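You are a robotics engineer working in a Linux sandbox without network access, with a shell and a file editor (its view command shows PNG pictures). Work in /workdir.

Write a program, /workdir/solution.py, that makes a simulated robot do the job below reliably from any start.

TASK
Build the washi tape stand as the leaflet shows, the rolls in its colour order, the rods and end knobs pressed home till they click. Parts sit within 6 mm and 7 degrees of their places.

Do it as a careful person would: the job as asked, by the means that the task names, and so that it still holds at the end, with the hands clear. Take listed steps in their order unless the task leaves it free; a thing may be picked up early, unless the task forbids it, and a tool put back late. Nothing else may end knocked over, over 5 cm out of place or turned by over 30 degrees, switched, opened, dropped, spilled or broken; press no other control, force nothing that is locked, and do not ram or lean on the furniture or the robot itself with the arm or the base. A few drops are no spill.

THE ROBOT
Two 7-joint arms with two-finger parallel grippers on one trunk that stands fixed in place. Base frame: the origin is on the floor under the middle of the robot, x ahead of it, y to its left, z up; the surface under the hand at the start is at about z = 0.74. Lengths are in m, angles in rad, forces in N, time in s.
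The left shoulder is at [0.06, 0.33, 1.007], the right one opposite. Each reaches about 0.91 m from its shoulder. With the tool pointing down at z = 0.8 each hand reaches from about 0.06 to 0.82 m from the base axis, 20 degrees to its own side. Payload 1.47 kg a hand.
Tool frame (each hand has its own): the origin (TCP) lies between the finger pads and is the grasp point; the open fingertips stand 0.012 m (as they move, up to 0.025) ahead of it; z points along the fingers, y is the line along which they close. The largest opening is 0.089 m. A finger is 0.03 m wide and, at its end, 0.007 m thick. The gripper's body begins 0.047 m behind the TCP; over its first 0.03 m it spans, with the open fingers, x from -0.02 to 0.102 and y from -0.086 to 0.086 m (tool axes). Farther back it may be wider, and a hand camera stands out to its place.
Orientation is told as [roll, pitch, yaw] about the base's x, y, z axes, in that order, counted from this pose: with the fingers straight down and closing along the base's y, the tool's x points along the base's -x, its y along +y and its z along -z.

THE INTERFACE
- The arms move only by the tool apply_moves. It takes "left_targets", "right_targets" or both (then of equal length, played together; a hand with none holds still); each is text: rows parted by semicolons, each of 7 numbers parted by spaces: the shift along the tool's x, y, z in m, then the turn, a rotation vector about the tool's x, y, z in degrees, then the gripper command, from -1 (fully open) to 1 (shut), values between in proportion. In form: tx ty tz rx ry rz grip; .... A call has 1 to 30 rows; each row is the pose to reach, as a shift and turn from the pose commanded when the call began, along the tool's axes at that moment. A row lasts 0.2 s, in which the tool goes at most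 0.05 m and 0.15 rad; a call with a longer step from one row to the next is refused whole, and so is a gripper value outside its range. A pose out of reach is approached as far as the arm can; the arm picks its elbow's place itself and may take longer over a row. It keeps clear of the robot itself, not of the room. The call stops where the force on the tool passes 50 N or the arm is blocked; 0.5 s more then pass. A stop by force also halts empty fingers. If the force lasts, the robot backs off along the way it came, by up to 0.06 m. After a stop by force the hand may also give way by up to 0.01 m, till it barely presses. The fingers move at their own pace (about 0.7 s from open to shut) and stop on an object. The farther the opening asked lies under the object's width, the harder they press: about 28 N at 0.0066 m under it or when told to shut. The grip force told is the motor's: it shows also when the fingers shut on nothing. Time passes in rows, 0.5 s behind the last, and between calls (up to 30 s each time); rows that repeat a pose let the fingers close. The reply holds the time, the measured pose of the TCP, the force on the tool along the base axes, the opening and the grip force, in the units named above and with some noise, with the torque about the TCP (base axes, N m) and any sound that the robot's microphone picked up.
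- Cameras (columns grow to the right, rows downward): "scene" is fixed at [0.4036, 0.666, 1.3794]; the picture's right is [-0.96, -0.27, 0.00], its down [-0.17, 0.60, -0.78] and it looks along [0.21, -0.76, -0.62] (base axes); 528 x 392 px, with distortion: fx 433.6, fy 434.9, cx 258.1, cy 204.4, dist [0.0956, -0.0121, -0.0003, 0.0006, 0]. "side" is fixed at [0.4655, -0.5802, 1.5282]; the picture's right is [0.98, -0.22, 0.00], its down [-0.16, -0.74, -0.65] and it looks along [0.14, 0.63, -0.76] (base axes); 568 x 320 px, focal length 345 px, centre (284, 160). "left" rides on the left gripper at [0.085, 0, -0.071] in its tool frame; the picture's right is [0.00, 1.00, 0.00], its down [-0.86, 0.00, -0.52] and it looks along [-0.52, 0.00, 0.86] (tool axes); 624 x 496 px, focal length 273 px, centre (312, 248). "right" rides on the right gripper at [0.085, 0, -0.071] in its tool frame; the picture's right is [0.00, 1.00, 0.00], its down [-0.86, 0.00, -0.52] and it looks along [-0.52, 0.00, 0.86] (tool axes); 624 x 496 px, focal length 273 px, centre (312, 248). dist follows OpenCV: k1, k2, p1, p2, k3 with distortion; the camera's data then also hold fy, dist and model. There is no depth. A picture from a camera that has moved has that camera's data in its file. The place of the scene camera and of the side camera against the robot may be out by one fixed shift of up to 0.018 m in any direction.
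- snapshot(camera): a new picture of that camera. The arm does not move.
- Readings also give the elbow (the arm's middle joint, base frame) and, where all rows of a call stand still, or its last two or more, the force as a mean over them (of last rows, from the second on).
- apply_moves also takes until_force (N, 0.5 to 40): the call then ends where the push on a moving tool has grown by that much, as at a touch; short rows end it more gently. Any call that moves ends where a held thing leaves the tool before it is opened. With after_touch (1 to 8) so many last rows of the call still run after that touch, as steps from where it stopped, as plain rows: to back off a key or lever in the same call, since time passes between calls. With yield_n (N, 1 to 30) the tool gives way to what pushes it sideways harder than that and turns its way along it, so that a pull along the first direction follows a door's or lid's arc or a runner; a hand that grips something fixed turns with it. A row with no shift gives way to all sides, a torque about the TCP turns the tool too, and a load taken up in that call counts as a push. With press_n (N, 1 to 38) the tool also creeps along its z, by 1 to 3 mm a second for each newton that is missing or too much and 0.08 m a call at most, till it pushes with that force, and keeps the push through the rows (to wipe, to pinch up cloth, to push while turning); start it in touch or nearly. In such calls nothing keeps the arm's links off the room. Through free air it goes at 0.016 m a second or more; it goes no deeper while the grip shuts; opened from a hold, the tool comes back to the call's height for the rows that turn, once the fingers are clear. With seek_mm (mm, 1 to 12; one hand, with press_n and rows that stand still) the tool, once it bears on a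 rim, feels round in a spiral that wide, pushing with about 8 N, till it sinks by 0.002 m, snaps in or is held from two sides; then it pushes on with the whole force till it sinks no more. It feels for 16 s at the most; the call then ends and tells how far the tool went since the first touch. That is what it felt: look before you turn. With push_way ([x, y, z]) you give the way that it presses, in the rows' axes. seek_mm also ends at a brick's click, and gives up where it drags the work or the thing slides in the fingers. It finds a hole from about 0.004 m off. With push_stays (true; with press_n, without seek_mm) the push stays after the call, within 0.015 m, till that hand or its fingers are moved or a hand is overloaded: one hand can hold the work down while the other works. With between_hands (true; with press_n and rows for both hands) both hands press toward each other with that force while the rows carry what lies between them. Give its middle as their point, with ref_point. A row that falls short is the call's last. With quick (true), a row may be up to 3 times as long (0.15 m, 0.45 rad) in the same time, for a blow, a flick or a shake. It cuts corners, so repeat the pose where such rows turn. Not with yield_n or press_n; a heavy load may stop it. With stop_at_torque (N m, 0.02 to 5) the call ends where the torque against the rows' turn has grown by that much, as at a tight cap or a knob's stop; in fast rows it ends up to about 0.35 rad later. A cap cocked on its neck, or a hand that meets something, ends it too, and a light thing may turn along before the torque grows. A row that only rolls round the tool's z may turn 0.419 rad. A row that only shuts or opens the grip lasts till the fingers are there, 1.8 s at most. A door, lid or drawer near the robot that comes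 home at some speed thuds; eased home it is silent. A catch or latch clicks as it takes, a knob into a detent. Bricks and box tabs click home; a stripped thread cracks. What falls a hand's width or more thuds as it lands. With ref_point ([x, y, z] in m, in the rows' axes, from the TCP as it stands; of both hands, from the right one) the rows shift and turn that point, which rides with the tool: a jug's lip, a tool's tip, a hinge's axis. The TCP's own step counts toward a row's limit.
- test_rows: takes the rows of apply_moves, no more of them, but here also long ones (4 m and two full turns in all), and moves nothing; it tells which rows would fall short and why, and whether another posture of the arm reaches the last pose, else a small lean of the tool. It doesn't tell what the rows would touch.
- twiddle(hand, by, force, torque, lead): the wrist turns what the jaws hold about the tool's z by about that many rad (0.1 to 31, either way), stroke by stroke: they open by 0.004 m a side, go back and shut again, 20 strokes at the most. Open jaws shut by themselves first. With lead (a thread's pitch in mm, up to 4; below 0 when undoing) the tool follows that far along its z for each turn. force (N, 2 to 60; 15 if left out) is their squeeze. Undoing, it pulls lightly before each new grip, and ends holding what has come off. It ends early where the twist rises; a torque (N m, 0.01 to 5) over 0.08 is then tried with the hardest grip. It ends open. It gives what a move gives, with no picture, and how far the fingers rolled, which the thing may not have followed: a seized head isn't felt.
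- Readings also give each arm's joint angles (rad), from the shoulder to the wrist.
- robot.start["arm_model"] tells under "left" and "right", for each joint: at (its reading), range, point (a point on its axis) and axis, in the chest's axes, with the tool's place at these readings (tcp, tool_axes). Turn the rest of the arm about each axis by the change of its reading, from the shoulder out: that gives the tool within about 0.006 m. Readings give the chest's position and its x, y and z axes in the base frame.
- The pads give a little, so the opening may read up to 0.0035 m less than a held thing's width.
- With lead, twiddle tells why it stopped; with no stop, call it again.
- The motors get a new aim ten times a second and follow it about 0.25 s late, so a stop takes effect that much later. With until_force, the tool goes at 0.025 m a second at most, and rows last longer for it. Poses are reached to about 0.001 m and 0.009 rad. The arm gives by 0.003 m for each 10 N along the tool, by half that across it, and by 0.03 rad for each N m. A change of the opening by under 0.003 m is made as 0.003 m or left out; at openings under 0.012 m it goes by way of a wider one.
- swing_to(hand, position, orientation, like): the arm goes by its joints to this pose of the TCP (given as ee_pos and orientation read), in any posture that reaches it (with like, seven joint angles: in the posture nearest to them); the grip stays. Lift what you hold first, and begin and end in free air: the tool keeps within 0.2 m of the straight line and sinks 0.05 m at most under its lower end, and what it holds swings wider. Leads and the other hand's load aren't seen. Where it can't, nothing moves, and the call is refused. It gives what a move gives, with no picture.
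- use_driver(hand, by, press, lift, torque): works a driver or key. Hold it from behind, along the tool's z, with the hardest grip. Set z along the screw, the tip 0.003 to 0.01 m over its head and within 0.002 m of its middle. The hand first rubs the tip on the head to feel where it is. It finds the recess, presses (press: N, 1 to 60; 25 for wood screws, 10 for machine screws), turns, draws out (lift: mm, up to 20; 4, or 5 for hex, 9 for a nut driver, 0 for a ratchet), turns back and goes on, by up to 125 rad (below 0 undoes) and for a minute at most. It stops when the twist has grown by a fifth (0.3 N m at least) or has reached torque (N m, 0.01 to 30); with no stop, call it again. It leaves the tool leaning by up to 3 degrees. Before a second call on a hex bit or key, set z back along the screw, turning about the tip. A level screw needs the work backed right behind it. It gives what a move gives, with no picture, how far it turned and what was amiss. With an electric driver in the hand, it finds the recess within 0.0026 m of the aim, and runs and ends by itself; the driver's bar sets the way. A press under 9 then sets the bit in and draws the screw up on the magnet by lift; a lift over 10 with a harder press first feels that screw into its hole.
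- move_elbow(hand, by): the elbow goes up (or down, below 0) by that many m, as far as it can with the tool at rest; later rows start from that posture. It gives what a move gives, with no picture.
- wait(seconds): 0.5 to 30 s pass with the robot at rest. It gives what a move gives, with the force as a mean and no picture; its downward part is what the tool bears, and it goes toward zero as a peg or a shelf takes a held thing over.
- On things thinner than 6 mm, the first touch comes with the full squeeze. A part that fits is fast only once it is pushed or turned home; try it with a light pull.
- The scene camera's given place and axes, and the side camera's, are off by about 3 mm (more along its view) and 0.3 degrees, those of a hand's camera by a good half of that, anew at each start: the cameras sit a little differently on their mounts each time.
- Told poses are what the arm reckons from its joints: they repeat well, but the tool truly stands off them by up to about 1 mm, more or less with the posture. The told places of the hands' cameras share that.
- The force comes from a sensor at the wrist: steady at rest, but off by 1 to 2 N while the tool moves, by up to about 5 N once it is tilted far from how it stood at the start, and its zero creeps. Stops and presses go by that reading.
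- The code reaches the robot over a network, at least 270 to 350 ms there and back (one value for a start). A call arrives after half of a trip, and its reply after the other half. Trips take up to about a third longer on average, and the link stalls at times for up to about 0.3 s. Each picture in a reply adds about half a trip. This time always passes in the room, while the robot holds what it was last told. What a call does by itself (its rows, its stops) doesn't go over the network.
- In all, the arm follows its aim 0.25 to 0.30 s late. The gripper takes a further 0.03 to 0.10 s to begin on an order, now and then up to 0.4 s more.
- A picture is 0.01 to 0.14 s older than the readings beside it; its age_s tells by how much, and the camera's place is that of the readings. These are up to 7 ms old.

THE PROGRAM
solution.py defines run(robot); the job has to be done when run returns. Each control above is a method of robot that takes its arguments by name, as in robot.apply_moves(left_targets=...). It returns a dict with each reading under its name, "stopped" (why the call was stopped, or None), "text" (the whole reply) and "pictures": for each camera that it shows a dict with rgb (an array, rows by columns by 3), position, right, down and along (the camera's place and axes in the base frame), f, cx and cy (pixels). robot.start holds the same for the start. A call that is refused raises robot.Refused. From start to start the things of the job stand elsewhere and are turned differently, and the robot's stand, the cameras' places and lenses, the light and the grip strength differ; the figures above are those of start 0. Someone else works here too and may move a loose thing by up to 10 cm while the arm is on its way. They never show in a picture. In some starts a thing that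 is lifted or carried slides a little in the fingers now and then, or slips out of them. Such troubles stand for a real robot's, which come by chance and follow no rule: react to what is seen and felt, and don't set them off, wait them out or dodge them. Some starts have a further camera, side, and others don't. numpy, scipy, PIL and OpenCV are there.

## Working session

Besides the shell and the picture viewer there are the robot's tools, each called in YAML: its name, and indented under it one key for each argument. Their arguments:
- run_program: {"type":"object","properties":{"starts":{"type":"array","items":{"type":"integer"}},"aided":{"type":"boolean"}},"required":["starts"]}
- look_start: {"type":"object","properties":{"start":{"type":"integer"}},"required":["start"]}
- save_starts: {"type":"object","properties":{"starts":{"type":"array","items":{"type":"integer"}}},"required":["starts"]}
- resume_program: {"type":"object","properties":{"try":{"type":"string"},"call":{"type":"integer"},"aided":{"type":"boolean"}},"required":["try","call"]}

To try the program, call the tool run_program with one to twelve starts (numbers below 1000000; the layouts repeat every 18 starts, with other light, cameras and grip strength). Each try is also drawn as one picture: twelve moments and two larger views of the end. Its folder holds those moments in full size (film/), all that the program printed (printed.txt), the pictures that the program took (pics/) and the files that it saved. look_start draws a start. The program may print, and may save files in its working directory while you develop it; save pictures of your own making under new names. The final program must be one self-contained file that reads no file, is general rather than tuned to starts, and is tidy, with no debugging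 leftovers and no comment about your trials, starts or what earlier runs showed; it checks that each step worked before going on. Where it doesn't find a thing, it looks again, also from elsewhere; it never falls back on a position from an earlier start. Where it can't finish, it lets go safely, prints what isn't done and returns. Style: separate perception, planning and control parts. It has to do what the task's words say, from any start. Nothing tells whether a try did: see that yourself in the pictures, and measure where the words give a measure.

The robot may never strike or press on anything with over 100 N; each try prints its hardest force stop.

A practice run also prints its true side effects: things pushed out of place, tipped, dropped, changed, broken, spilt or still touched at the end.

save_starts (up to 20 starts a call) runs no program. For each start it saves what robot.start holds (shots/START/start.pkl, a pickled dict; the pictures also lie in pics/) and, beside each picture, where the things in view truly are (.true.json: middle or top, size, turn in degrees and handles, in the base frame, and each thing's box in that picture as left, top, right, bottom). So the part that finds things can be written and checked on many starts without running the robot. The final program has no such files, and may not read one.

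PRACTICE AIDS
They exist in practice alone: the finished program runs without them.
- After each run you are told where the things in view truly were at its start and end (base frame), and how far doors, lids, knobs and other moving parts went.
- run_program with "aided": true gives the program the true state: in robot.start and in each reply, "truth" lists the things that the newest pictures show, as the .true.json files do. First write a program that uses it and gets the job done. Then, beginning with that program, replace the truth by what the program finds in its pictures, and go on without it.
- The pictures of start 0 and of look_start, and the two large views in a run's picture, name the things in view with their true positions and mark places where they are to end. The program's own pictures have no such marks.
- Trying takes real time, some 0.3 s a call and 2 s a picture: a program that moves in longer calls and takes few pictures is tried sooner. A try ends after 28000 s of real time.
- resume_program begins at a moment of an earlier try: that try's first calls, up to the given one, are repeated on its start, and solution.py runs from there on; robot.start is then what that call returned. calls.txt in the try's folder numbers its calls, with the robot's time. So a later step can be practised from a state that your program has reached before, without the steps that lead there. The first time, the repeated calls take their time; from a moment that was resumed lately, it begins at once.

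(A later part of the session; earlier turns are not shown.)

```bash
cd /workdir && cat src/f_find.py src/g_scene.py
```

```text
# ======================================================================================
# Perception: finding the parts
# ======================================================================================

# Colours as (red, green, blue) over the board's grey, with their spread in tint and in log brightness.
PALETTE = {
    "red": ((1.78, 0.75, 0.74), 0.045, 0.5), "orange": ((1.92, 1.12, 0.59), 0.035, 0.5),
    "yellow": ((2.06, 1.81, 0.76), 0.04, 0.5), "green": ((0.87, 1.39, 0.82), 0.05, 0.5),
    "teal": ((0.56, 1.41, 1.40), 0.05, 0.5), "blue": ((0.70, 0.98, 1.56), 0.05, 0.5),
    "purple": ((1.05, 0.74, 1.34), 0.05, 0.5), "pink": ((2.01, 1.43, 1.65), 0.03, 0.4),
    "black": ((0.58, 0.56, 0.56), 0.03, 0.22), "grey": ((0.97, 0.97, 0.97), 0.02, 0.2),
    "white": ((1.90, 1.85, 1.78), 0.02, 0.22), "wood": ((1.42, 1.08, 0.75), 0.025, 0.4),
    "table": ((1.55, 1.31, 1.00), 0.015, 0.25),
}


def tint(rgb):
    """Red against green, green against blue, and log brightness."""
    rgb = np.asarray(rgb, np.float32)
    total = rgb.sum(-1) + 0.03
    return (rgb[..., 0] - rgb[..., 1]) / total, (rgb[..., 1] - rgb[..., 2]) / total, np.log(total)


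def cover(view, things, grow=0.0):
    """The pixels that the things take up."""
    mask = np.zeros(view.rgb.shape[:2], np.uint8)
    for thing in things:
        for solid in thing.shape.solids:
            points = solid.corners + grow * unit(solid.corners - solid.centre)
            if not solid.smooth:
                points = np.linspace(points[:, None], points[None], 12).reshape(-1, 3)
            pixels, depth = view.project(apply(thing.pose, points))
            if (depth > 10 * MM).sum() > 2:
                cv2.fillConvexPoly(mask, cv2.convexHull(pixels[depth > 10 * MM].astype(np.int32)), 1)
    return mask > 0


def colours_at(view, points):
    points = points[view.sees(points)]
    return view.sample(view.project(points)[0][None])[0] if len(points) else np.zeros((0, 3))


def board_spots(board, xs=np.linspace(-0.14, 0.14, 29), ys=np.linspace(-0.32, 0.32, 65), z=0.0):
    return apply(board.pose, grid(xs, ys, [z]))


def colour_cast(views, board):
    """The tint that one camera gives to the grey board."""
    grey = np.median(np.vstack([colours_at(view, board_spots(board)) for view in views]), 0)
    return grey / grey.mean()


def classify(view, board, cast):
    """Gives the view, for each colour of the palette, a picture of how likely each pixel has it."""
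    bare = colours_at(view, board_spots(board)) / cast
    red, blue, _ = tint(bare)
    bare = bare[np.hypot(red, blue) < 0.025]
    level = np.percentile(bare, 45) if len(bare) > 12 else 0.75 * np.median(view.rgb)
    rgb = view.rgb / np.float32(cast * level)
    palette = dict(PALETTE)
    rim = np.vstack([colours_at(view, board_spots(board, xs=(-0.17, 0.16), z=-9 * MM)),
                     colours_at(view, board_spots(board, ys=(-0.38, -0.35, 0.35, 0.38), z=-9 * MM))]) / (cast * level)
    rim = rim[tint(rim)[1] > 0.04]
    if len(rim) > 20:
        palette["table"] = (np.median(rim, 0), *palette["table"][1:])
    features, odds = tint(rgb), {}
    for name, (colour, spread, range_) in palette.items():
        red, blue, light = (a - b for a, b in zip(features, tint(colour)))
        odds[name] = (1 + ((red ** 2 + blue ** 2) / spread ** 2 + (light / range_) ** 2) / 8) ** -5.5 / (spread * range_)
    on_board = cover(view, [board])
    odds["wood"] = odds["wood"] + odds["table"] * on_board
    odds["table"] = odds["table"] * ~on_board
    total = sum(odds.values()) + 1e-4
    view.likely = {name: (value / total).astype(np.float32) for name, value in odds.items()}


@dataclass
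class Stance:
    """One way in which a part rests: its pose over a spot, the height of its telling section, and its turns."""
    rest: np.ndarray
    level: float
    turns: np.ndarray
    flips: tuple = (0.0,)


@dataclass
class Kind:
    shape: Shape
    colour: str
    stances: list
    cell: float = 2 * MM
    bore: float = 0.0


def half_turn(step):
    return np.arange(0, 180, step) * DEG


def rod_kind(name):
    length = ROD_LENGTH[name] * MM
    lying = Stance(pose((-length / 2, 0, 12 * MM), axes_from(EX, EZ)), 12 * MM, half_turn(12), (0, np.pi))
    return Kind(RODS[name], "wood", [lying])


KINDS = {colour: Kind(ROLL, colour, [Stance(pose((0, 0, 7.5 * MM)), 14 * MM, [0])], bore=BORE * MM)
         for colour in LONG_ORDER + SHORT_ORDER}
KINDS.update({
    "board": Kind(BOARD, "grey", [Stance(pose(), -1 * MM, np.arange(-24, 25, 3) * DEG)], 5 * MM),
    "leaflet": Kind(leaflet_shape(), "white", [Stance(pose(), 3 * MM, np.arange(-24, 25, 3) * DEG)], 5 * MM),
    "base": Kind(BASE, "wood", [Stance(pose(), 30 * MM, half_turn(6), (0, np.pi))]),
    "holder": Kind(holder_shape(), "wood", [Stance(pose(), 14 * MM, half_turn(6))]),
    "upright": Kind(UPRIGHT, "white", [Stance(pose((-77 * MM, 0, 8 * MM), axes_from(EX, -EY)), 15 * MM,
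                                              half_turn(5), (0, np.pi))]),
    "long rod": rod_kind("long rod"), "short rod": rod_kind("short rod"),
    "first knob": Kind(KNOB, "wood", [Stance(pose(), 12 * MM, [0])]),
})
KINDS["second knob"] = KINDS["first knob"]


def evidence(views, colour, cells, known):
    """For each cell, from -1 to 1, whether the views show the colour there; 0 where none sees it."""
    total, weight = np.zeros((2, *cells.shape[:2]))
    for view in views:
        pixels, depth = view.project(cells)
        free = np.float32(~cover(view, [*view.screens, *known], 2 * MM))
        free[[0, -1]], free[:, [0, -1]] = 0, 0
        eye = view.pose[:3, 3] - cells
        share = view.sample(pixels, free) * (depth > 0.02) * np.maximum(eye[..., 2], 0) / norm(eye) ** 3
        total += share * (2 * view.sample(pixels, view.likely[colour]) - 1)
        weight += share
    return np.float32(total / (weight + 0.05))


def stencil(kind, stance, turn):
    """Weights that add up the part's section and take off a band around it."""
    cell = kind.cell
    reach = np.ceil(norm(apply(stance.rest, kind.shape.corners)[:, :2]).max() / cell) + 6
    steps = np.arange(-reach, reach + 1) * cell
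    points = apply(inverse(spin(turn) @ stance.rest), grid(steps, steps, [stance.level]))
    outside = np.min([solid.distance(points) for solid in kind.shape.solids], 0)
    outside = np.maximum(outside, kind.bore - norm(points[:, :2])) if kind.bore else outside
    inside, band = outside < -0.5 * MM, (outside > 1.5 * cell) & (outside < 5 * cell)
    return np.float32(inside / inside.sum() - band / band.sum()).reshape(len(steps), -1)


def candidates(kind, views, area, known, board=None, count=3):
    """The best places of a kind within the area (two corners), as (stance, pose of the spot), by colour alone."""
    xs, ys = (np.arange(low, high, kind.cell) for low, high in zip(*area))
    found = []
    for stance in kind.stances:
        cells = grid(xs, ys, [BOARD_Z + stance.level]).reshape(len(xs), len(ys), 3)
        if board is not None:
            outside = (np.abs(apply(inverse(board.pose), cells)[..., :2]) - BOARD_HALF).max(-1)
            cells[..., 2] -= (BOARD_Z - TABLE_Z) * np.clip(outside / 0.02, 0, 1)
        shown = evidence(views, kind.colour, cells, known)
        scores = np.array([cv2.filter2D(shown, -1, stencil(kind, stance, turn), borderType=cv2.BORDER_CONSTANT)
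                           for turn in stance.turns])
        best = scores.max(0)
        for _ in range(count):
            i, j = np.unravel_index(best.argmax(), best.shape)
            if best[i, j] < 0.55:
                break
            spot = pose((xs[i], ys[j], BOARD_Z)) @ spin(stance.turns[scores[:, i, j].argmax()])
            found.append((best[i, j], stance, spot))
            best[norm(cells[..., :2] - (xs[i], ys[j])) < 14 * MM] = 0
    top = max([score for score, _, _ in found], default=0)
    return [(stance, spot) for score, stance, spot in found if score > 0.55 * top]


def beyond_edge(board, point):
    """How far a point lies outside the board (negative: on it), and the way out."""
    local = apply(inverse(board.pose), point)[:2]
    excess = np.abs(local) - BOARD_HALF
    axis = excess.argmax()
    return excess[axis], board.pose[:3, axis] * np.sign(local[axis])


FLAT, LEANING = looseness((8, 8, 1), (1.5, 1.5, 10)), looseness((8, 8, 3), 10)


def resting(thing, board):
    """The poses, each with its slack, that a thing seen over a spot may have: on the board, the table or both."""
    outside, out = beyond_edge(board, thing.centre)
    reach = ((apply(thing.pose, thing.shape.solids[0].corners) - thing.centre) @ out).max()
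    ways = [(thing.pose, FLAT)] if outside < 8 * MM else []
    lowered = shifted(thing.pose, (TABLE_Z - BOARD_Z) * EZ)
    if outside > reach - 8 * MM:
        ways.append((lowered, FLAT))
    if -8 * MM < outside < reach + 5 * MM:
        lean = rot(np.cross(EZ, out) * np.arctan2(BOARD_Z - TABLE_Z, reach + np.clip(outside, 0, reach)))
        heel = np.append((thing.centre + reach * out)[:2], TABLE_Z)
        ways.append((pose(heel - lean @ heel, lean) @ lowered, LEANING))
    return ways


def colour_share(thing, colour, views, known):
    """How much of the thing's visible surface has the colour, and how much of its surface was seen."""
    points, shares = apply(thing.pose, thing.shape.skin), [np.zeros(0)]
    for view in views:
        seen = points[view.sees(points, thing, known)]
        if len(seen):
            shares.append(view.sample(view.project(seen)[0][None], view.likely[colour])[0])
    shares = np.concatenate(shares)
    return (shares.mean() if len(shares) else 0.0), len(shares) / max(len(points), 1)


def sharpest(views, point, count=4):
    """The views that show a point best."""
    def rank(view):
        pixel, depth = view.project(point)
        inside = depth > 0.02 and (pixel > 10).all() and (pixel < view.size - 10).all()
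        return norm(view.pose[:3, 3] - point) + 0.5 * (not view.sees(point[None])[0]) + 5 * (not inside)
    return [view for view in sorted(views, key=rank)[:count] if rank(view) < 5]


def appraise(thing, slack, views, known, reaches=(6, 4, 2.5, 1.5, 1)):
    """Fits a guess to the pictures; gives the fitted thing and how well edges and colour agree with it."""
    views = sharpest(views, thing.centre)
    fit = fit_pose(thing, views, slack, others=known, reaches=reaches)
    thing = thing.at(fit.pose)
    if len(thing.shape.skin) == 0:
        return thing, fit.support
    share, seen = colour_share(thing, KINDS[thing.name].colour, views, known)
    return thing, fit.support * min(share / 0.7, 1) * min(seen / 0.2, 1)


def levelled(thing, guess, views, known):
    """The thing fitted once more, with the height and the level of the guess, which rests flat."""
    axes = rot(rotvec(thing.pose[:3, :3] @ guess.pose[:3, :3].T) * EZ) @ guess.pose[:3, :3]
    thing = thing.at(pose(np.append(thing.centre[:2], guess.centre[2]) - axes @ thing.shape.centre, axes))
    slack = looseness((3, 3, 0.002), (0.002, 0.002, 3))
    return thing.at(fit_pose(thing, sharpest(views, thing.centre), slack, others=known, reaches=(4, 3, 2, 2)).pose)


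def best_guess(name, guesses, views, known):
    """Of the guessed poses, each with its slack, the one that fits best and its merit; or (None, 0)."""
    kind, best = KINDS[name], (None, 0.0)
    reaches = (6, 4, 2.5, 1.5, 1) if kind.cell < 3 * MM else (14, 10, 6, 4, 2, 1.5)
    for T, slack in guesses:
        guess = Thing(name, kind.shape, T)
        thing, merit = appraise(guess, slack, views, known, reaches)
        if merit > best[1]:
            best = (levelled(thing, guess, views, known) if slack is FLAT else thing), merit
    return best


def locate(name, views, area, known, board, guesses=()):
    """The likeliest pose of a part in the area and its merit, or (None, 0)."""
    kind, guesses = KINDS[name], list(guesses)
    for stance, spot in candidates(kind, views, area, known, board):
        for flip in stance.flips:
            guesses += resting(Thing(name, kind.shape, spot @ spin(flip) @ stance.rest), board)
    if name in RODS:
        guesses += [(holder.pose @ pose((0, pocket * MM, (HOLDER_HEIGHT + 0.5) * MM)), looseness(1.5, 2))
                    for holder in known if holder.name == "holder" for pocket in POCKETS]
    if name == "leaflet":
        guesses = [(T @ pose((0, side, 0)), slack) for T, slack in guesses[:1] for side in np.arange(-5, 6) * 0.02]
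    return best_guess(name, guesses, views, known)


def find_board(views):
    """The grey board on the wooden table, and how well its edges agree with the views."""
    for view in views:
        red, blue, light = tint(view.rgb / np.median(view.rgb))
        view.likely = {"grey": np.float32((red + blue < 0.05) & (light < np.log(3.0)))}
    guesses = candidates(KINDS["board"], views, ((0.0, -0.8), (1.1, 0.8)), [], count=1)
    if not guesses:
        return None, 0.0
    board = Thing("board", BOARD, guesses[0][1])
    fit = fit_pose(board, views, looseness((10, 10, 0.2), (0.02, 0.02, 3)), reaches=(12, 8, 5, 3, 2, 1.5))
    return board.at(fit.pose), fit.support


# ======================================================================================
# Perception: the cameras and what is known of the scene
# ======================================================================================

TRUSTED = 0.42
LOOSE_PARTS = ("upright", *LONG_ORDER, *SHORT_ORDER, *RODS, *KNOBS)


def straightened(picture):
    """The picture without lens distortion."""
    if picture.get("dist") is None:
        return picture
    f, cx, cy = picture["f"], picture["cx"] - 0.5, picture["cy"] - 0.5
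    lens, ideal = (np.array([[f, 0, cx], [0, fy, cy], [0, 0, 1.0]]) for fy in (picture.get("fy", f), f))
    return {**picture, "rgb": cv2.undistort(np.asarray(picture["rgb"]), lens, np.array(picture["dist"]), None, ideal)}


@dataclass
class Shot:
    """A picture with the state of the hands when it was taken."""
    hand: str
    picture: dict
    tool: np.ndarray
    screens: list


class Camera:
    """How a camera sits on its hand, and how it tints colours."""

    def __init__(self, picture, tool):
        told = pose(picture["position"], axes_from(np.array(picture["along"]), picture["right"]))
        self.mount, self.cast = inverse(tool) @ told, None

    def calibrate(self, shots):
        """Finds the true mount from where the wide open fingers show."""
        views = [View(straightened(shot.picture), self.mount) for shot in shots]
        fit = fit_pose(Thing("fingers", finger_outline(), pose()), views, looseness(2.5, 0.2),
                       reaches=(14, 10, 7, 4, 2.5, 1.5, 1, 1), pivot=self.mount[:3, 3])
        if fit.support > 0.6:
            self.mount = inverse(fit.pose) @ self.mount


def slack_of(thing):
    """How loosely to look for a thing that was seen before: one that rests flat will do so still."""
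    return FLAT if np.abs(thing.pose[2, :3]).max() > np.cos(0.2 * DEG) else LEANING


def square(point, reach):
    return point[:2] - reach, point[:2] + reach


def measure_load(load, tool, view):
    """The held part's pose in the tool frame as the hand's own camera sees it, or None.

    Between flat fingers it can only shift along them and turn about the line in which they close.
    """
    view.screens = [screen for screen in view.screens if screen.name != load.name]
    slack, best = looseness((4, 0.5, 4), (0.7, 8, 0.7)), Fit(load.pose, 0.0, 0)
    pivot = apply(tool, (0, 0, 0.012))
    slips = sorted(product((0, -8, 8), (0, -8, 8), (0, -18, 18)), key=np.count_nonzero)
    for along, across, turn in slips:
        slip = pose((across * MM, 0, (12 + along) * MM), rot(turn * DEG * EY)) @ pose((0, 0, -0.012))
        fit = fit_pose(load.at(tool @ slip @ load.pose), [view], slack, tool[:3, :3],
                       reaches=(14, 10, 7, 4, 2.5, 1.5, 1, 1), pivot=pivot)
        best = max(best, fit, key=lambda fit: fit.support * (fit.count > 60))
        if best.support > 0.62:
            break
    view.screens.append(load.at(best.pose))
    return load.at(inverse(tool) @ best.pose) if best.support > 0.35 else None


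class Scene:
    """Where everything is: fixtures, loose parts, and the parts that are already on the stand."""

    def __init__(self, cameras):
        self.cameras, self.things = cameras, {}
        self.mounted = {"base": pose()}

    def __getitem__(self, name):
        return self.things[name]

    def put(self, thing):
        self.things[thing.name] = thing

    def copy(self):
        scene = Scene(self.cameras)
        scene.things, scene.mounted = dict(self.things), dict(self.mounted)
        return scene

    def apart_from(self, *names):
        return [thing for name, thing in self.things.items() if name not in (*names, "board")]

    def view(self, shot):
        camera = self.cameras[shot.hand]
        view = View(straightened(shot.picture), shot.tool @ camera.mount, shot.screens)
        if camera.cast is not None:
            classify(view, self["board"], camera.cast)
        return view

    def take_in_fixtures(self, shots):
        """Finds the board, the leaflet, the base and the holder; tells whether all were found."""
        views = [self.view(shot) for shot in shots]
        board, support = find_board(views)
        if support < 0.3:
            return False
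        self.put(board)
        for hand, camera in self.cameras.items():
            camera.cast = colour_cast([view for view, shot in zip(views, shots) if shot.hand == hand], board)
        views, middle = [self.view(shot) for shot in shots], board.centre[:2]
        for name, low, high in (("leaflet", (0.1, -0.45), (0.45, 0.45)), ("base", -BOARD_HALF, BOARD_HALF),
                                ("holder", -BOARD_HALF, BOARD_HALF)):
            thing, merit = locate(name, views, (middle + low, middle + high), self.apart_from(name), board)
            if merit < 0.3:
                return False
            self.put(thing)
        return True

    def work_area(self):
        return square(self["board"].centre, BOARD_HALF + (0.1, 0.16))

    def in_sight(self, thing, views):
        skin, others = apply(thing.pose, thing.shape.skin), self.apart_from(thing.name)
        return max(view.sees(skin, thing, others).mean() for view in views) > 0.22

    def find(self, name, views, least=TRUSTED):
        """Looks for a part in the views, first near its last place; tells whether it is there."""
        searches = [(self.work_area(), [])]
        if name in self.things:
            last = self[name]
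            searches.insert(0, (square(last.centre, last.shape.radius + 0.03), [(last.pose, slack_of(last))]))
        best = (None, 0.0)
        for area, guesses in searches:
            found = locate(name, views, area, self.apart_from(name), self["board"], guesses)
            best = max(best, found, key=lambda result: result[1])
            if best[1] > least + 0.1:
                break
        if best[1] > least:
            self.put(best[0])
        return best[1] > least

    def review(self, views, near=None, spare=()):
        """Brings the places of loose parts up to date where the views show them well."""
        for name in LOOSE_PARTS:
            thing = self.things.get(name)
            if name in (*self.mounted, *spare) or thing is None or (near is not None and norm(thing.centre - near) > 0.2):
                continue
            merit = 0.0
            if self.in_sight(thing, views):
                thing, merit = best_guess(name, [(thing.pose, slack_of(thing))], views, self.apart_from(name))
            if merit > TRUSTED + 0.1:
                self.put(thing)
            else:
                self.find(name, views, TRUSTED + 0.15)

    def mount(self, seat):
        """Takes a part to be in its seat. A roll pushes those before it along the rod."""
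        place = self.mounted[seat.host] @ seat.place
        for count, colour in enumerate(reversed(rolls_before(seat.part)), 1):
            self.mounted[colour] = place @ pose((0, 0, -count * ROLL_WIDTH * MM))
        self.mounted[seat.part] = place
        self.place_stand(self["base"].pose)

    def place_stand(self, base):
        for name, place in self.mounted.items():
            self.put(Thing(name, KINDS[name].shape, base @ place))

    def measure_stand(self, view):
        """Fits the stand as built so far to a close view; tells whether it is about where it was."""
        firm = [name for name in self.mounted if KINDS[name].shape is not ROLL]
        stand = Thing("stand", joined([self[name].at(self.mounted[name]) for name in firm]), self["base"].pose)
        fit = fit_pose(stand, [view], looseness((5, 5, 1), (0.05, 0.05, 3)), others=self.apart_from(*firm),
                       reaches=(12, 8, 6, 4, 2.5, 2))
        if fit.support > 0.3:
            self.place_stand(pose(np.append(fit.pose[:2, 3], BOARD_Z), axes_from(EZ, fit.pose[:3, 0])))
        return fit.support > 0.3

    def measure_seat(self, seat, view):
        """The pose that the part is to have in its seat, from a close view of the seat's mouth; or None."""
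        if not self.measure_stand(view):
            return None
        host = self[seat.host]
        mouth = apply(host.pose @ seat.place, (0, 0, seat.nose + seat.depth))
        fit = fit_pose(host, [view], looseness(1.5, 0.5), others=self.apart_from(seat.host), reaches=(5, 4, 2.5, 1.5, 1, 1),
                       pivot=mouth)
        return fit.pose @ seat.place if fit.support > 0.3 else None

    def shows_mounted(self, name, view):
        """Whether the view shows the part on the stand."""
        self.measure_stand(view)
        thing, merit = appraise(self[name], looseness(3, 3), [view], self.apart_from(name), (10, 7, 4, 2.5, 1.5, 1))
        return merit > 0.3 and norm(thing.centre - self[name].centre) < 8 * MM
```

```bash
cd /workdir && cat src/h_plan.py
```

```text
# ======================================================================================
# Planning: grasps and seats
# ======================================================================================

@dataclass
class Grasp:
    """The tool's pose in a part's frame, and the part's width there."""
    tool: np.ndarray
    width: float
    cost: float


def corner_grasp(corner, side, z, x, width, cost):
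    """The grasp in which the fingertips' corner on the given side (-1 or 1; 0: their middle) lies at a point (mm)."""
    axes = axes_from(z, x)
    reach = fingertip_z(width * MM) * axes[:, 2] + side * 15 * MM * axes[:, 0]
    return Grasp(pose(np.array(corner) * MM - reach, axes), width * MM, cost)


def disc_grasps(foot, radius):
    """From above at 45 degrees: turned over, the hand then looks along the part's axis and stays above the base."""
    return [corner_grasp((0, 0, foot + lift), -1, (1, 0, -1), EZ, 2 * radius, cost) for lift, cost in ((1.8, 0), (4.5, 1))]


def rod_grasps(leans, stations, camera=1):
    """Across the rod; the hand leans toward the pin, and the camera is on the side of the pin unless told otherwise."""
    return [corner_grasp((-10, 0, station + 12 * np.sign(lean)), camera * np.sign(lean),
                         (-np.cos(lean * DEG), 0, -np.sin(lean * DEG)), camera * EZ, 2 * ROD_RADIUS,
                         abs(lean) / 100 + rank / 6) for lean in leans for rank, station in enumerate(stations)]


def end_grasps(length):
    """A short rod by its two ends, for which the hand may lean far away from what is beside it."""
    ways = ((9, 0, 0), (6.5, 9, 0), (4, 12, 0), (5, 6, -13), (5, 6, 13))
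    return [corner_grasp((-depth, side * aside, (length + PIN - TENON) / 2), 0, -EX, camera * rot(skew * DEG * EX) @ EY,
                         TENON + length + PIN, 0.5 + (aside + abs(skew)) / 15)
            for depth, aside, skew in ways for side in ((-1, 1) if aside else (0,)) for camera in (-1, 1)]


def upright_grasps(ways, face=1):
    """Across the width, from the face with the holes or the other; best with the camera toward the foot."""
    return [corner_grasp((0, 6 * face, station), camera * np.sign(lean), (0, face * np.cos(lean * DEG), -np.sin(lean * DEG)),
                         camera * EZ, UPRIGHT_WIDTH, cost + abs(station - 85) / 80)
            for lean, camera, cost in ways for station in (65, 85, 105, 125)]


def all_round(stations):
    return [grasp for camera in (-1, 1) for grasp in rod_grasps((0, -20, 20, -40, 40), stations, camera)]


# The grasps in which parts can be set into the stand, and further ones that serve to move them about.
GRASPS = {ROLL: disc_grasps(-ROLL_WIDTH / 2, ROLL_RADIUS), KNOB: disc_grasps(0, KNOB_RADIUS),
          UPRIGHT: upright_grasps(((45, -1, 0.0), (30, -1, 0.3), (15, -1, 0.8), (0, 1, 1.5), (12, 1, 1.7))),
          RODS["long rod"]: rod_grasps((0, 15, 28), (50, 66, 36)), RODS["short rod"]: rod_grasps((0, 15, 28), (26, 31))}
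SPARE_GRASPS = {ROLL: [corner_grasp((0, 0, 2 - ROLL_WIDTH / 2), 0, -EZ, EX, 2 * ROLL_RADIUS, 0)],
                KNOB: [corner_grasp((0, 0, 2), 0, -EZ, EX, 2 * KNOB_RADIUS, 0)],
                UPRIGHT: upright_grasps([(lean, camera, 0) for lean in (0, -30) for camera in (-1, 1)]),
                RODS["long rod"]: all_round((46, 26, 66)),
                RODS["short rod"]: all_round((24, 14, 34)) + end_grasps(ROD_LENGTH["short rod"])}
FINGERTIPS = corner_grasp((0, 0, 0), -1, (1, 0, -1), EZ, 0, 0)


def equal_poses(thing):
    """The poses that a part may be said to have without moving, as it is round, each with a cost."""
    T = thing.pose
    if thing.shape is UPRIGHT:
        return [(T, 0.0)]
    if thing.shape is ROLL and T[2, 2] < 0:
        T = T @ pose(axes=rot(np.pi * EX))
    if abs(T[2, 2]) < 0.7:
        T = pose(T[:3, 3], axes_from(T[:3, 2], EZ))
        return [(T @ spin(angle * DEG), abs(angle) / 40) for angle in range(-60, 61, 15)]
    return [(T @ spin(angle), 0.0) for angle in np.arange(24) * 15 * DEG]


def most_like(thing, T):
    """Of the poses that the part may be said to have, the one nearest to T."""
    if thing.shape is UPRIGHT:
        return thing.pose
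    axis = thing.pose[:3, 2] * (np.sign(thing.pose[:3, 2] @ T[:3, 2]) if thing.shape is ROLL else 1)
    return pose(thing.pose[:3, 3], axes_from(axis, T[:3, 0]))


@dataclass
class Seat:
    """Where a part goes: its pose in the frame of the part that takes it. It goes in along its own -z.

    It meets its host `depth` short of home, and has a sure hold once it is in by `hold`.
    `level` is the height at which the upright has to be held meanwhile.
    """
    part: str
    host: str
    place: np.ndarray
    depth: float
    hold: float
    level: float = None
    snaps: bool = False

    @property
    def nose(self):
        """Where along its z the part's leading end is."""
        return KINDS[self.part].shape.corners[:, 2].min()


def seats():
    """The leaflet's steps in their order."""
    steps = [Seat("upright", "base", pose((0, SLOT_PLACE * MM, (BASE_HEIGHT - SLOT_DEPTH) * MM)), SLOT_DEPTH * MM, 20 * MM)]
    for rod, height in HOLE_HEIGHT.items():
        steps.append(Seat(rod, "upright", pose((0, -8 * MM, height * MM), axes_from(-EY, EZ)), TENON * MM, 5 * MM, height * MM, True))
    for rod, colours in (("long rod", LONG_ORDER), ("short rod", SHORT_ORDER)):
        for colour in colours:
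            depth = ROLL_WIDTH + (1.5 if colour == colours[-1] else 9)
            place = pose((0, 0, (ROD_LENGTH[rod] - depth + ROLL_WIDTH / 2) * MM)) @ spin(np.pi)
            steps.append(Seat(colour, rod, place, depth * MM, 13 * MM))
    for knob, rod in zip(KNOBS, ("short rod", "long rod")):
        place = pose((0, 0, ROD_LENGTH[rod] * MM)) @ spin(np.pi)
        steps.append(Seat(knob, rod, place, PIN * MM, 3 * MM, HOLE_HEIGHT[rod] * MM, True))
    return steps


# ======================================================================================
# Planning: room to move
# ======================================================================================

FAR = 40 * MM
LINK_RADIUS = 0.058


@dataclass
class ArmState:
    posture: np.ndarray
    opening: float
    load: Thing = None


@lru_cache(maxsize=None)
def hull_points(shape):
    """Points all over a shape, closer together on its small solids."""
    points = []
    for solid in shape.solids:
        spacing = np.clip(solid.radius / 4.5, 5 * MM, 16 * MM)
        spread = [solid.corners]
        for triangle in solid.corners[ConvexHull(solid.corners).simplices]:
            n = int(np.ceil(norm(triangle - np.roll(triangle, 1, 0)).max() / spacing))
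            spread.append(np.array([(i, j, n - i - j) for i in range(n + 1) for j in range(n + 1 - i)]) @ triangle / n)
        spread = np.vstack(spread)
        keep = np.unique(np.round(spread / spacing), axis=0, return_index=True)[1]
        points += [spread[keep]] + [solid.corners] * (not solid.smooth)
    return np.vstack(points)


def tool_points(opening, load=None):
    points = hull_points(hand_shape(opening))
    return points if load is None else np.vstack([points, apply(load.pose, hull_points(load.shape))])


def link_balls(points, axes):
    """Centres of balls that cover an arm from the middle of the upper arm to the wrist."""
    balls = [points[:, 1] + share * (points[:, 2] - points[:, 1]) for share in (0.65, 0.82, 1.0)]
    balls += [points[:, 3] + side * axes[:, 3] for side in (-0.02, 0.02)]
    forearm = axes[:, 4] * np.sign((axes[:, 4] * (points[:, 3] - points[:, 4])).sum(1, keepdims=True))
    balls += [points[:, 4] + back * forearm for back in np.arange(1, 7) * 0.05]
    balls += [points[:, 5] + side * axes[:, 5] for side in (-0.025, 0.025)]
    return np.stack(balls, 1)


class Space:
    """What an arm has to keep clear of. It may come as near as it likes to the things named as harmless."""

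    def __init__(self, things, balls, harmless=()):
        self.balls, self.solids = balls, []
        for thing in things:
            for solid in thing.shape.solids:
                corners = apply(thing.pose, solid.corners)
                self.solids.append((inverse(thing.pose), solid, corners.min(0), corners.max(0),
                                    thing.shape.margin, thing.name in harmless))

    def clearance(self, points, radius=0.0):
        """The least distance, up to FAR, for each set of points (n x m x 3)."""
        least, reach = np.full(len(points), FAR), FAR + radius
        lowest, highest = points.min(1) - reach, points.max(1) + reach
        for back, solid, low, high, margin, harmless in self.solids:
            sets = np.flatnonzero((highest > low).all(1) & (lowest < high).all(1))
            beyond = np.maximum(np.maximum(low - points[sets], points[sets] - high), 0)
            row, column = np.nonzero(beyond.max(2, initial=0) < reach)
            distance = solid.distance(apply(back, points[sets[row], column]))
            distance = np.where(distance > 0, np.maximum(distance, norm(beyond[row, column])), distance)
            distance -= radius + margin
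            np.minimum.at(least, sets[row], np.where(harmless & (distance > 0.5 * MM), FAR, distance))
        for ball in self.balls:
            sets = np.flatnonzero((highest + LINK_RADIUS > ball).all(1) & (lowest - LINK_RADIUS < ball).all(1))
            least[sets] = np.minimum(least[sets], norm(points[sets] - ball).min(1, initial=1) - LINK_RADIUS - radius)
        return least

    def tool_clearance(self, poses, points):
        poses = np.reshape(poses, (-1, 4, 4))
        return np.concatenate([self.clearance(points @ part[:, :3, :3].transpose(0, 2, 1) + part[:, None, :3, 3])
                               for part in np.array_split(poses, len(poses) // 200 + 1)])


@dataclass
class Option:
    """Poses that the tool is to pass in straight lines; the arm swings to the first."""
    cost: float
    poses: list
    note: object = None
    posture: np.ndarray = None


class Planner:
    def __init__(self, start, scene):
        self.arms, self.scene = {hand: Arm(start, hand) for hand in HANDS}, scene
        self.random = np.random.default_rng(0)

    def space(self, hand, partner, ignore=(), harmless=()):
        """The room as one arm finds it while the other arm is in the given state."""
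        tool, points, axes = self.arms[other(hand)].forward(partner.posture)
        things = [thing for name, thing in self.scene.things.items() if name not in ignore]
        things.append(Thing("hand", hand_shape(partner.opening), tool[0]))
        if partner.load is not None:
            things.append(partner.load.at(tool[0] @ partner.load.pose))
        things += [Thing("table", TABLE, pose((0, 0, TABLE_Z))), Thing("clutter", CLUTTER, self.scene["board"].pose)]
        columns = [arm.points[0] - down * EZ for arm in self.arms.values() for down in (0.02, 0.1, 0.18)]
        return Space(things, np.vstack([link_balls(points, axes)[0], columns]), (*harmless, "clutter"))

    def link_clearance(self, hand, postures, space):
        return space.clearance(link_balls(*self.arms[hand].forward(postures)[1:]), LINK_RADIUS)

    def choose(self, hand, options, space, points, now, least=2.0 * MM):
        """The cheapest option that is clear and within easy reach, with the posture to begin it in; or None."""
        if not options:
            return None
        poses = np.array([option.poses for option in options])
        clear = space.tool_clearance(poses, points).reshape(len(options), -1).min(1)
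        costs = np.array([option.cost for option in options]) + 12 * MM / (np.maximum(clear - least, 0) + abs(least))
        near = norm(poses[:, :, :3, 3] - 0.247 * poses[:, :, :3, 2] - self.arms[hand].points[0]).max(1) < 0.72
        order = [index for index in np.argsort(costs) if clear[index] > least and near[index]]
        best = None
        for first in range(0, len(order), 30):
            batch = np.array(order[first:first + 30])
            if best is not None and costs[batch[0]] + 0.5 > best.cost:
                break
            postures, efforts = self.postures(hand, poses[batch], space, now)
            k = (costs[batch] + efforts).argmin()
            if costs[batch[k]] + efforts[k] < (np.inf if best is None else best.cost):
                best = replace(options[batch[k]], cost=costs[batch[k]] + efforts[k], posture=postures[k])
        return best

    def postures(self, hand, paths, space, now, tries=14):
        """For each path of poses, the easiest posture to begin it in and its effort (infinite where there is none)."""
        arm, paths = self.arms[hand], np.repeat(paths, tries, 0)
        seeds = self.random.uniform((-0.6, -0.7, -0.7, 1.0, -1.8, 0.2, -3), (0.6, 0.7, 0.7, 2.6, 1.8, 1.8, 3), (len(paths), 7))
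        reach = paths[:, 0, :3, 3] - arm.points[0]
        seeds[:, 0] += np.arctan2(reach[:, 1], reach[:, 0])
        seeds[::tries] = now
        first, good = arm.solve(paths[:, 0], seeds)
        effort = 0.04 * np.abs(first - now).sum(1) + 0.25 * np.abs(first[:, 2]) + 0.08 * np.abs(first[:, 4])
        strain, q = np.zeros(len(paths)), first
        for step in range(paths.shape[1]):
            before, (q, reached) = q, arm.solve(paths[:, step], q, rounds=12)
            agility, room, clear = arm.agility(q), arm.room(q), self.link_clearance(hand, q, space)
            good &= reached & (np.abs(q - before).max(1) < 0.9) & (agility > 0.035) & (room > 0.15) & (clear > 12 * MM)
            good &= (q[:, 3] < 2.8) & (np.abs(q[:, 1]) < 1.4) & (np.abs(q[:, 2]) < 1.7)
            strain = np.maximum(strain, 0.08 / np.maximum(agility, 0.01) + 2 * np.maximum(0.5 - room, 0) + 1 - clear / FAR)
        effort = np.where(good, effort + strain, np.inf).reshape(-1, tries)
        return first.reshape(-1, tries, 7)[np.arange(len(effort)), effort.argmin(1)], effort.min(1)

    def route(self, hand, start, goal, space, points):
        """Postures to swing through, the goal last, so that all keeps clear; or None."""
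        arm = self.arms[hand]

        def measure(postures):
            tools = arm.forward(postures)[0]
            return tools[:, :3, 3], np.minimum(space.tool_clearance(tools, points), self.link_clearance(hand, postures, space))

        ends, at_ends = measure(np.array([start, goal]))

        def is_clear(postures):
            places, clear = measure(postures)
            return clear >= np.minimum((at_ends - 2 * MM + 0.1 * norm(places[:, None] - ends)).min(1), 28 * MM)

        def is_open(a, b):
            return is_clear(np.linspace(a, b, int(np.abs(a - b) @ (35, 35, 25, 25, 15, 15, 7)) + 3)).all()

        if is_open(start, goal):
            return self.swings(hand, start, goal)
        for spread in (0.15, 0.4, 0.7):
            vias = self.detours(hand, start, goal, spread)
            nodes = np.vstack([start, goal, vias[is_clear(vias)]])
            lengths, checked = norm((nodes[:, None] - nodes) * (2, 2, 1.5, 1.5, 1, 1, 0.5)) + 0.4, set()
            for _ in range(120):
                previous, path = dijkstra(lengths, indices=0, return_predecessors=True)[1], [1]
                if previous[1] < 0:
                    break
                while path[0] != 0:
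                    path.insert(0, previous[path[0]])
                for a, b in zip(path, path[1:]):
                    if (a, b) not in checked and not is_open(nodes[a], nodes[b]):
                        lengths[a, b] = lengths[b, a] = 0
                        break
                    checked.add((a, b))
                else:
                    return [q for a, b in zip(path, path[1:]) for q in self.swings(hand, nodes[a], nodes[b])]
        return None

    def detours(self, hand, start, goal, spread, count=50):
        """Postures above and beside the direct way."""
        arm = self.arms[hand]
        shares = np.concatenate([np.repeat([0, 1], 6), self.random.random(count)])[:, None]
        seeds = start + shares * (goal - start)
        seeds[12:] += spread * self.random.normal(size=(count, 7))
        targets = arm.forward(seeds)[0]
        targets[:, :3, 3] += self.random.uniform((-0.06, -0.04, 0.02), (0.02, 0.04, 0.1 + 0.2 * spread), (len(seeds), 3))
        postures, reached = arm.solve(targets, seeds, margin=0.2)
        return postures[reached & (postures[:, 3] < 2.8) & (arm.agility(postures) > 0.03)]

    def swings(self, hand, a, b):
        """The way from posture a to b in pieces along which the tool stays near a straight line."""
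        places = self.arms[hand].forward(np.linspace(a, b, 15))[0][:, :3, 3]
        bulge = norm(places - np.linspace(places[0], places[-1], 15)).max()
        sag = min(places[0, 2], places[-1, 2]) - places[:, 2].min()
        if bulge < 0.1 and sag < 0.025 and np.abs(a - b)[:6].max() < 1.5 and abs(a[6] - b[6]) < 2.6:
            return [b]
        return self.swings(hand, a, (a + b) / 2) + self.swings(hand, (a + b) / 2, b)


# ======================================================================================
# Planning: manoeuvres
# ======================================================================================

STANDOFF, RELEASE, HOLD_OPENING = 0.07, 0.012, 0.07
SUPPORTS = ("board", "table", "holder")
# How much wider than a part the fingers come in, and how near they may come to other things.
ROOMY, NARROW, BRUSHING = (14 * MM, 2 * MM), (6 * MM, 2 * MM), (5 * MM, -2 * MM)


def backed(tool, distance):
    return shifted(tool, -distance * tool[:3, 2])


def pick_path(tool):
    return [backed(tool, back) for back in (STANDOFF, 0.045, 0.025, 0.01, 0)] + [shifted(tool, up * EZ) for up in (0.02, 0.06)]


def seat_path(seat, goal, load):
    """From the pose that shows both the part and its seat, to the seat, and away again."""
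    tool, out = goal @ inverse(load), goal[:3, 2]
    clear = shifted(tool, (seat.depth + 18 * MM) * out)
    lookout = shifted(clear, {"base": 0.012, "upright": 0.012}.get(seat.host, 0.036) * EZ)
    return [lookout, clear, shifted(tool, seat.depth * out), tool, backed(tool, 0.02), backed(tool, STANDOFF)]


def push_path(thing, turn):
    """From the pose that shows the part's outer end, to that end."""
    out = thing.pose[:3, 2]
    end = pose(apply(thing.pose, thing.shape.corners[:, 2].max() * EZ), axes_from(out, -EZ))
    tool = end @ spin(turn) @ FINGERTIPS.tool
    return [shifted(tool, 0.03 * out + 0.025 * EZ), shifted(tool, 0.02 * out), tool]


def hold_pose(upright, level, tilt):
    """The left hand's grip across the upright from behind, at the height of a hole, with the camera below."""
    axes = axes_from((0, -np.cos(tilt), -np.sin(tilt)), -EZ)
    return upright @ pose((level - 2 * MM) * EZ - 11 * MM * axes[:, 2], axes)


class Manoeuvres:
    """Chooses how a hand is to look, pick, lay down, hold or seat. `states` gives each arm's present state."""

    def __init__(self, planner, states):
        self.planner, self.scene, self.states = planner, planner.scene, states

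    def after(self, steps):
        """The manoeuvres of the scene as it will be once the steps are done."""
        planner = copy(self.planner)
        planner.scene = self.scene.copy()
        for seat in steps:
            planner.scene.mount(seat)
        return Manoeuvres(planner, self.states)

    def choose(self, hand, options, openings, partner=None, load=None, ignore=(), harmless=(), least=2.0 * MM):
        space = self.planner.space(hand, partner or self.states(other(hand)), ignore, harmless)
        points = np.vstack([tool_points(opening, load) for opening in openings])
        return self.planner.choose(hand, options, space, points, self.states(hand).posture, least)

    def rest(self, hand):
        """Out of the other hand's way, high on its own side."""
        side, state = (1 if hand == "left" else -1), self.states(hand)
        options = [Option(y / 4, [pose((x, side * y, 1.08), axes_from(-EZ, heading(angle)))])
                   for x in (0.3, 0.36) for y in (0.56, 0.62) for angle in np.arange(8) * np.pi / 4]
        return self.choose(hand, options, [state.opening], load=state.load, least=25 * MM)

    def look(self, hand, point, bearing=0.0, distance=0.3):
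        """The camera on a point, from above and looking about along the bearing."""
        mount, options = self.scene.cameras[hand].mount, []
        for slant, veer, roll, extra in product((22, 8, 36), (0, -30, 30, -60, 60), (0, 180, 90, -90), (0, 0.06)):
            along = np.sin(slant * DEG) * heading(bearing + veer * DEG) - np.cos(slant * DEG) * EZ
            axes = axes_from(along, heading(bearing + (veer + roll + 90) * DEG))
            camera = pose(point - (distance + extra) * along, axes)
            options.append(Option(abs(slant - 22) / 30 + abs(veer) / 60 + 8 * extra, [camera @ inverse(mount)]))
        return self.choose(hand, options, [WIDEST], least=25 * MM)

    def pick(self, hand, thing, grasps, partner=None, fits=(ROOMY, NARROW)):
        """A way to take the thing; its note is (the thing's pose as grasped, the grasp, the opening to come in with)."""
        for spare, least in fits:
            plans = []
            for width in sorted({grasp.width for grasp in grasps}):
                options = [Option(cost + grasp.cost, pick_path(T @ grasp.tool), (T, grasp, width + spare))
                           for T, cost in equal_poses(thing) for grasp in grasps if grasp.width == width]
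                plans.append(self.choose(hand, options, (width + spare, width), partner, None, [thing.name], SUPPORTS, least))
            if any(plans):
                return min(filter(None, plans), key=lambda plan: plan.cost)
        return None

    def clearance(self, hand, poses, opening, name):
        """How near the open hand comes to anything but the named part."""
        return self.planner.space(hand, self.states(other(hand)), [name]).tool_clearance(poses, tool_points(opening)).min()

    def hold(self, level):
        """The left hand on the upright; the note is the hand's tilt."""
        upright = self.scene["upright"].pose
        options = [Option(abs(tilt - 45) / 30, [backed(hold_pose(upright, level, tilt * DEG), back) for back in (STANDOFF, 0.03, 0)],
                          tilt * DEG) for tilt in (45, 35, 55, 65)]
        return self.choose("left", options, (HOLD_OPENING, UPRIGHT_WIDTH * MM), self.parked("right"), ignore=["upright"],
                           harmless=self.scene.mounted)

    def holding(self, level):
        """The state that the left arm will have while it holds the upright, or None."""
        plan = self.hold(level)
        return plan and ArmState(self.planner.arms["left"].solve(plan.poses[-1], plan.posture)[0][0], UPRIGHT_WIDTH * MM)

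    def parked(self, hand):
        """A state in which the arm is in nobody's way."""
        return ArmState(np.array([1.2 if hand == "left" else -1.2, -0.3, 0, 1.5, 0, 1.2, 0]), WIDEST)

    def seat(self, seat, load, width, partner):
        """A way to set the held part into its seat; the note is its turn about its own axis."""
        place = self.scene[seat.host].pose @ seat.place
        turns = (0,) if seat.host == "base" else (0, -12, 12, -24, 24, -36, 36)
        options = [Option(abs(turn) / 40, seat_path(seat, place @ spin(turn * DEG), load), turn * DEG) for turn in turns]
        return self.choose("right", options, (width, width + RELEASE), partner, ignore=(seat.part, *rolls_before(seat.part)),
                           harmless=(*self.scene.mounted, "hand"))

    def seatable(self, seat, partner):
        """The grasps in which the part can be seated, with the cost of that added to their own."""
        plans = [(grasp, self.seat(seat, inverse(grasp.tool), grasp.width, partner)) for grasp in GRASPS[KINDS[seat.part].shape]]
        return [replace(grasp, cost=grasp.cost + plan.cost) for grasp, plan in plans if plan is not None]

    def push(self, name):
        """A way to bring the shut fingertips to the outer end of a part on the stand; the note is their turn about it."""
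        options = [Option(abs(turn) / 40, push_path(self.scene[name], turn * DEG), turn * DEG) for turn in (0, -15, 15, -30, 30)]
        return self.choose("right", options, [0.0], ignore=[name], harmless=(*self.scene.mounted, "hand"))

    def free_spots(self, name):
        """Places on the board with room all round, away from the stand's rods, those nearest the right arm first."""
        board, stand = self.scene["board"], inverse(self.scene["base"].pose)
        spots = apply(board.pose, grid(np.arange(-0.11, 0.111, 0.02), np.arange(-0.28, 0.281, 0.02), [0]))
        room = np.min([solid.distance(apply(inverse(thing.pose), spots + 10 * MM * EZ))
                       for thing in self.scene.apart_from(name) for solid in thing.shape.solids], 0)
        room -= norm(apply(KINDS[name].stances[0].rest, KINDS[name].shape.corners)[:, :2]).max()
        local = apply(stand, spots)
        costs = 0.02 / np.clip(room, 1e-4, 0.05) + 2 * norm(spots - (0.4, -0.15, BOARD_Z)) + 1.0 * (np.abs(local[:, 0]) < 0.09)
        chosen = []
        for index in np.argsort(costs):
            if room[index] > 8 * MM and all(norm(spots[index] - spot) > 0.035 for spot, _ in chosen):
                chosen.append((spots[index], costs[index]))
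        return chosen[:16]

    def lay_down(self, hand, load, width, wanted=lambda thing: True):
        """A way to lay the held part on a free spot where it is as wanted; the note is its pose there."""
        rest, options = KINDS[load.name].stances[0].rest, []
        for (spot, cost), angle in product(self.free_spots(load.name), np.arange(12) * 30 * DEG):
            T = pose(spot + 1.0 * MM * EZ) @ spin(angle) @ rest
            options.append(Option(cost, pick_path(T @ inverse(load.pose))[::-1], T))
        for _ in range(12):
            plan = self.choose(hand, options, (width, width + RELEASE), ignore=[load.name], harmless=SUPPORTS)
            if plan is None or wanted(load.at(plan.note)):
                return plan
            alike = 0.01 if load.shape is UPRIGHT else np.pi
            options = [option for option in options if gap(option.note, plan.note)[1] > alike
                       or norm(apply(option.note, load.shape.centre) - apply(plan.note, load.shape.centre)) > 0.05]
        return None
```

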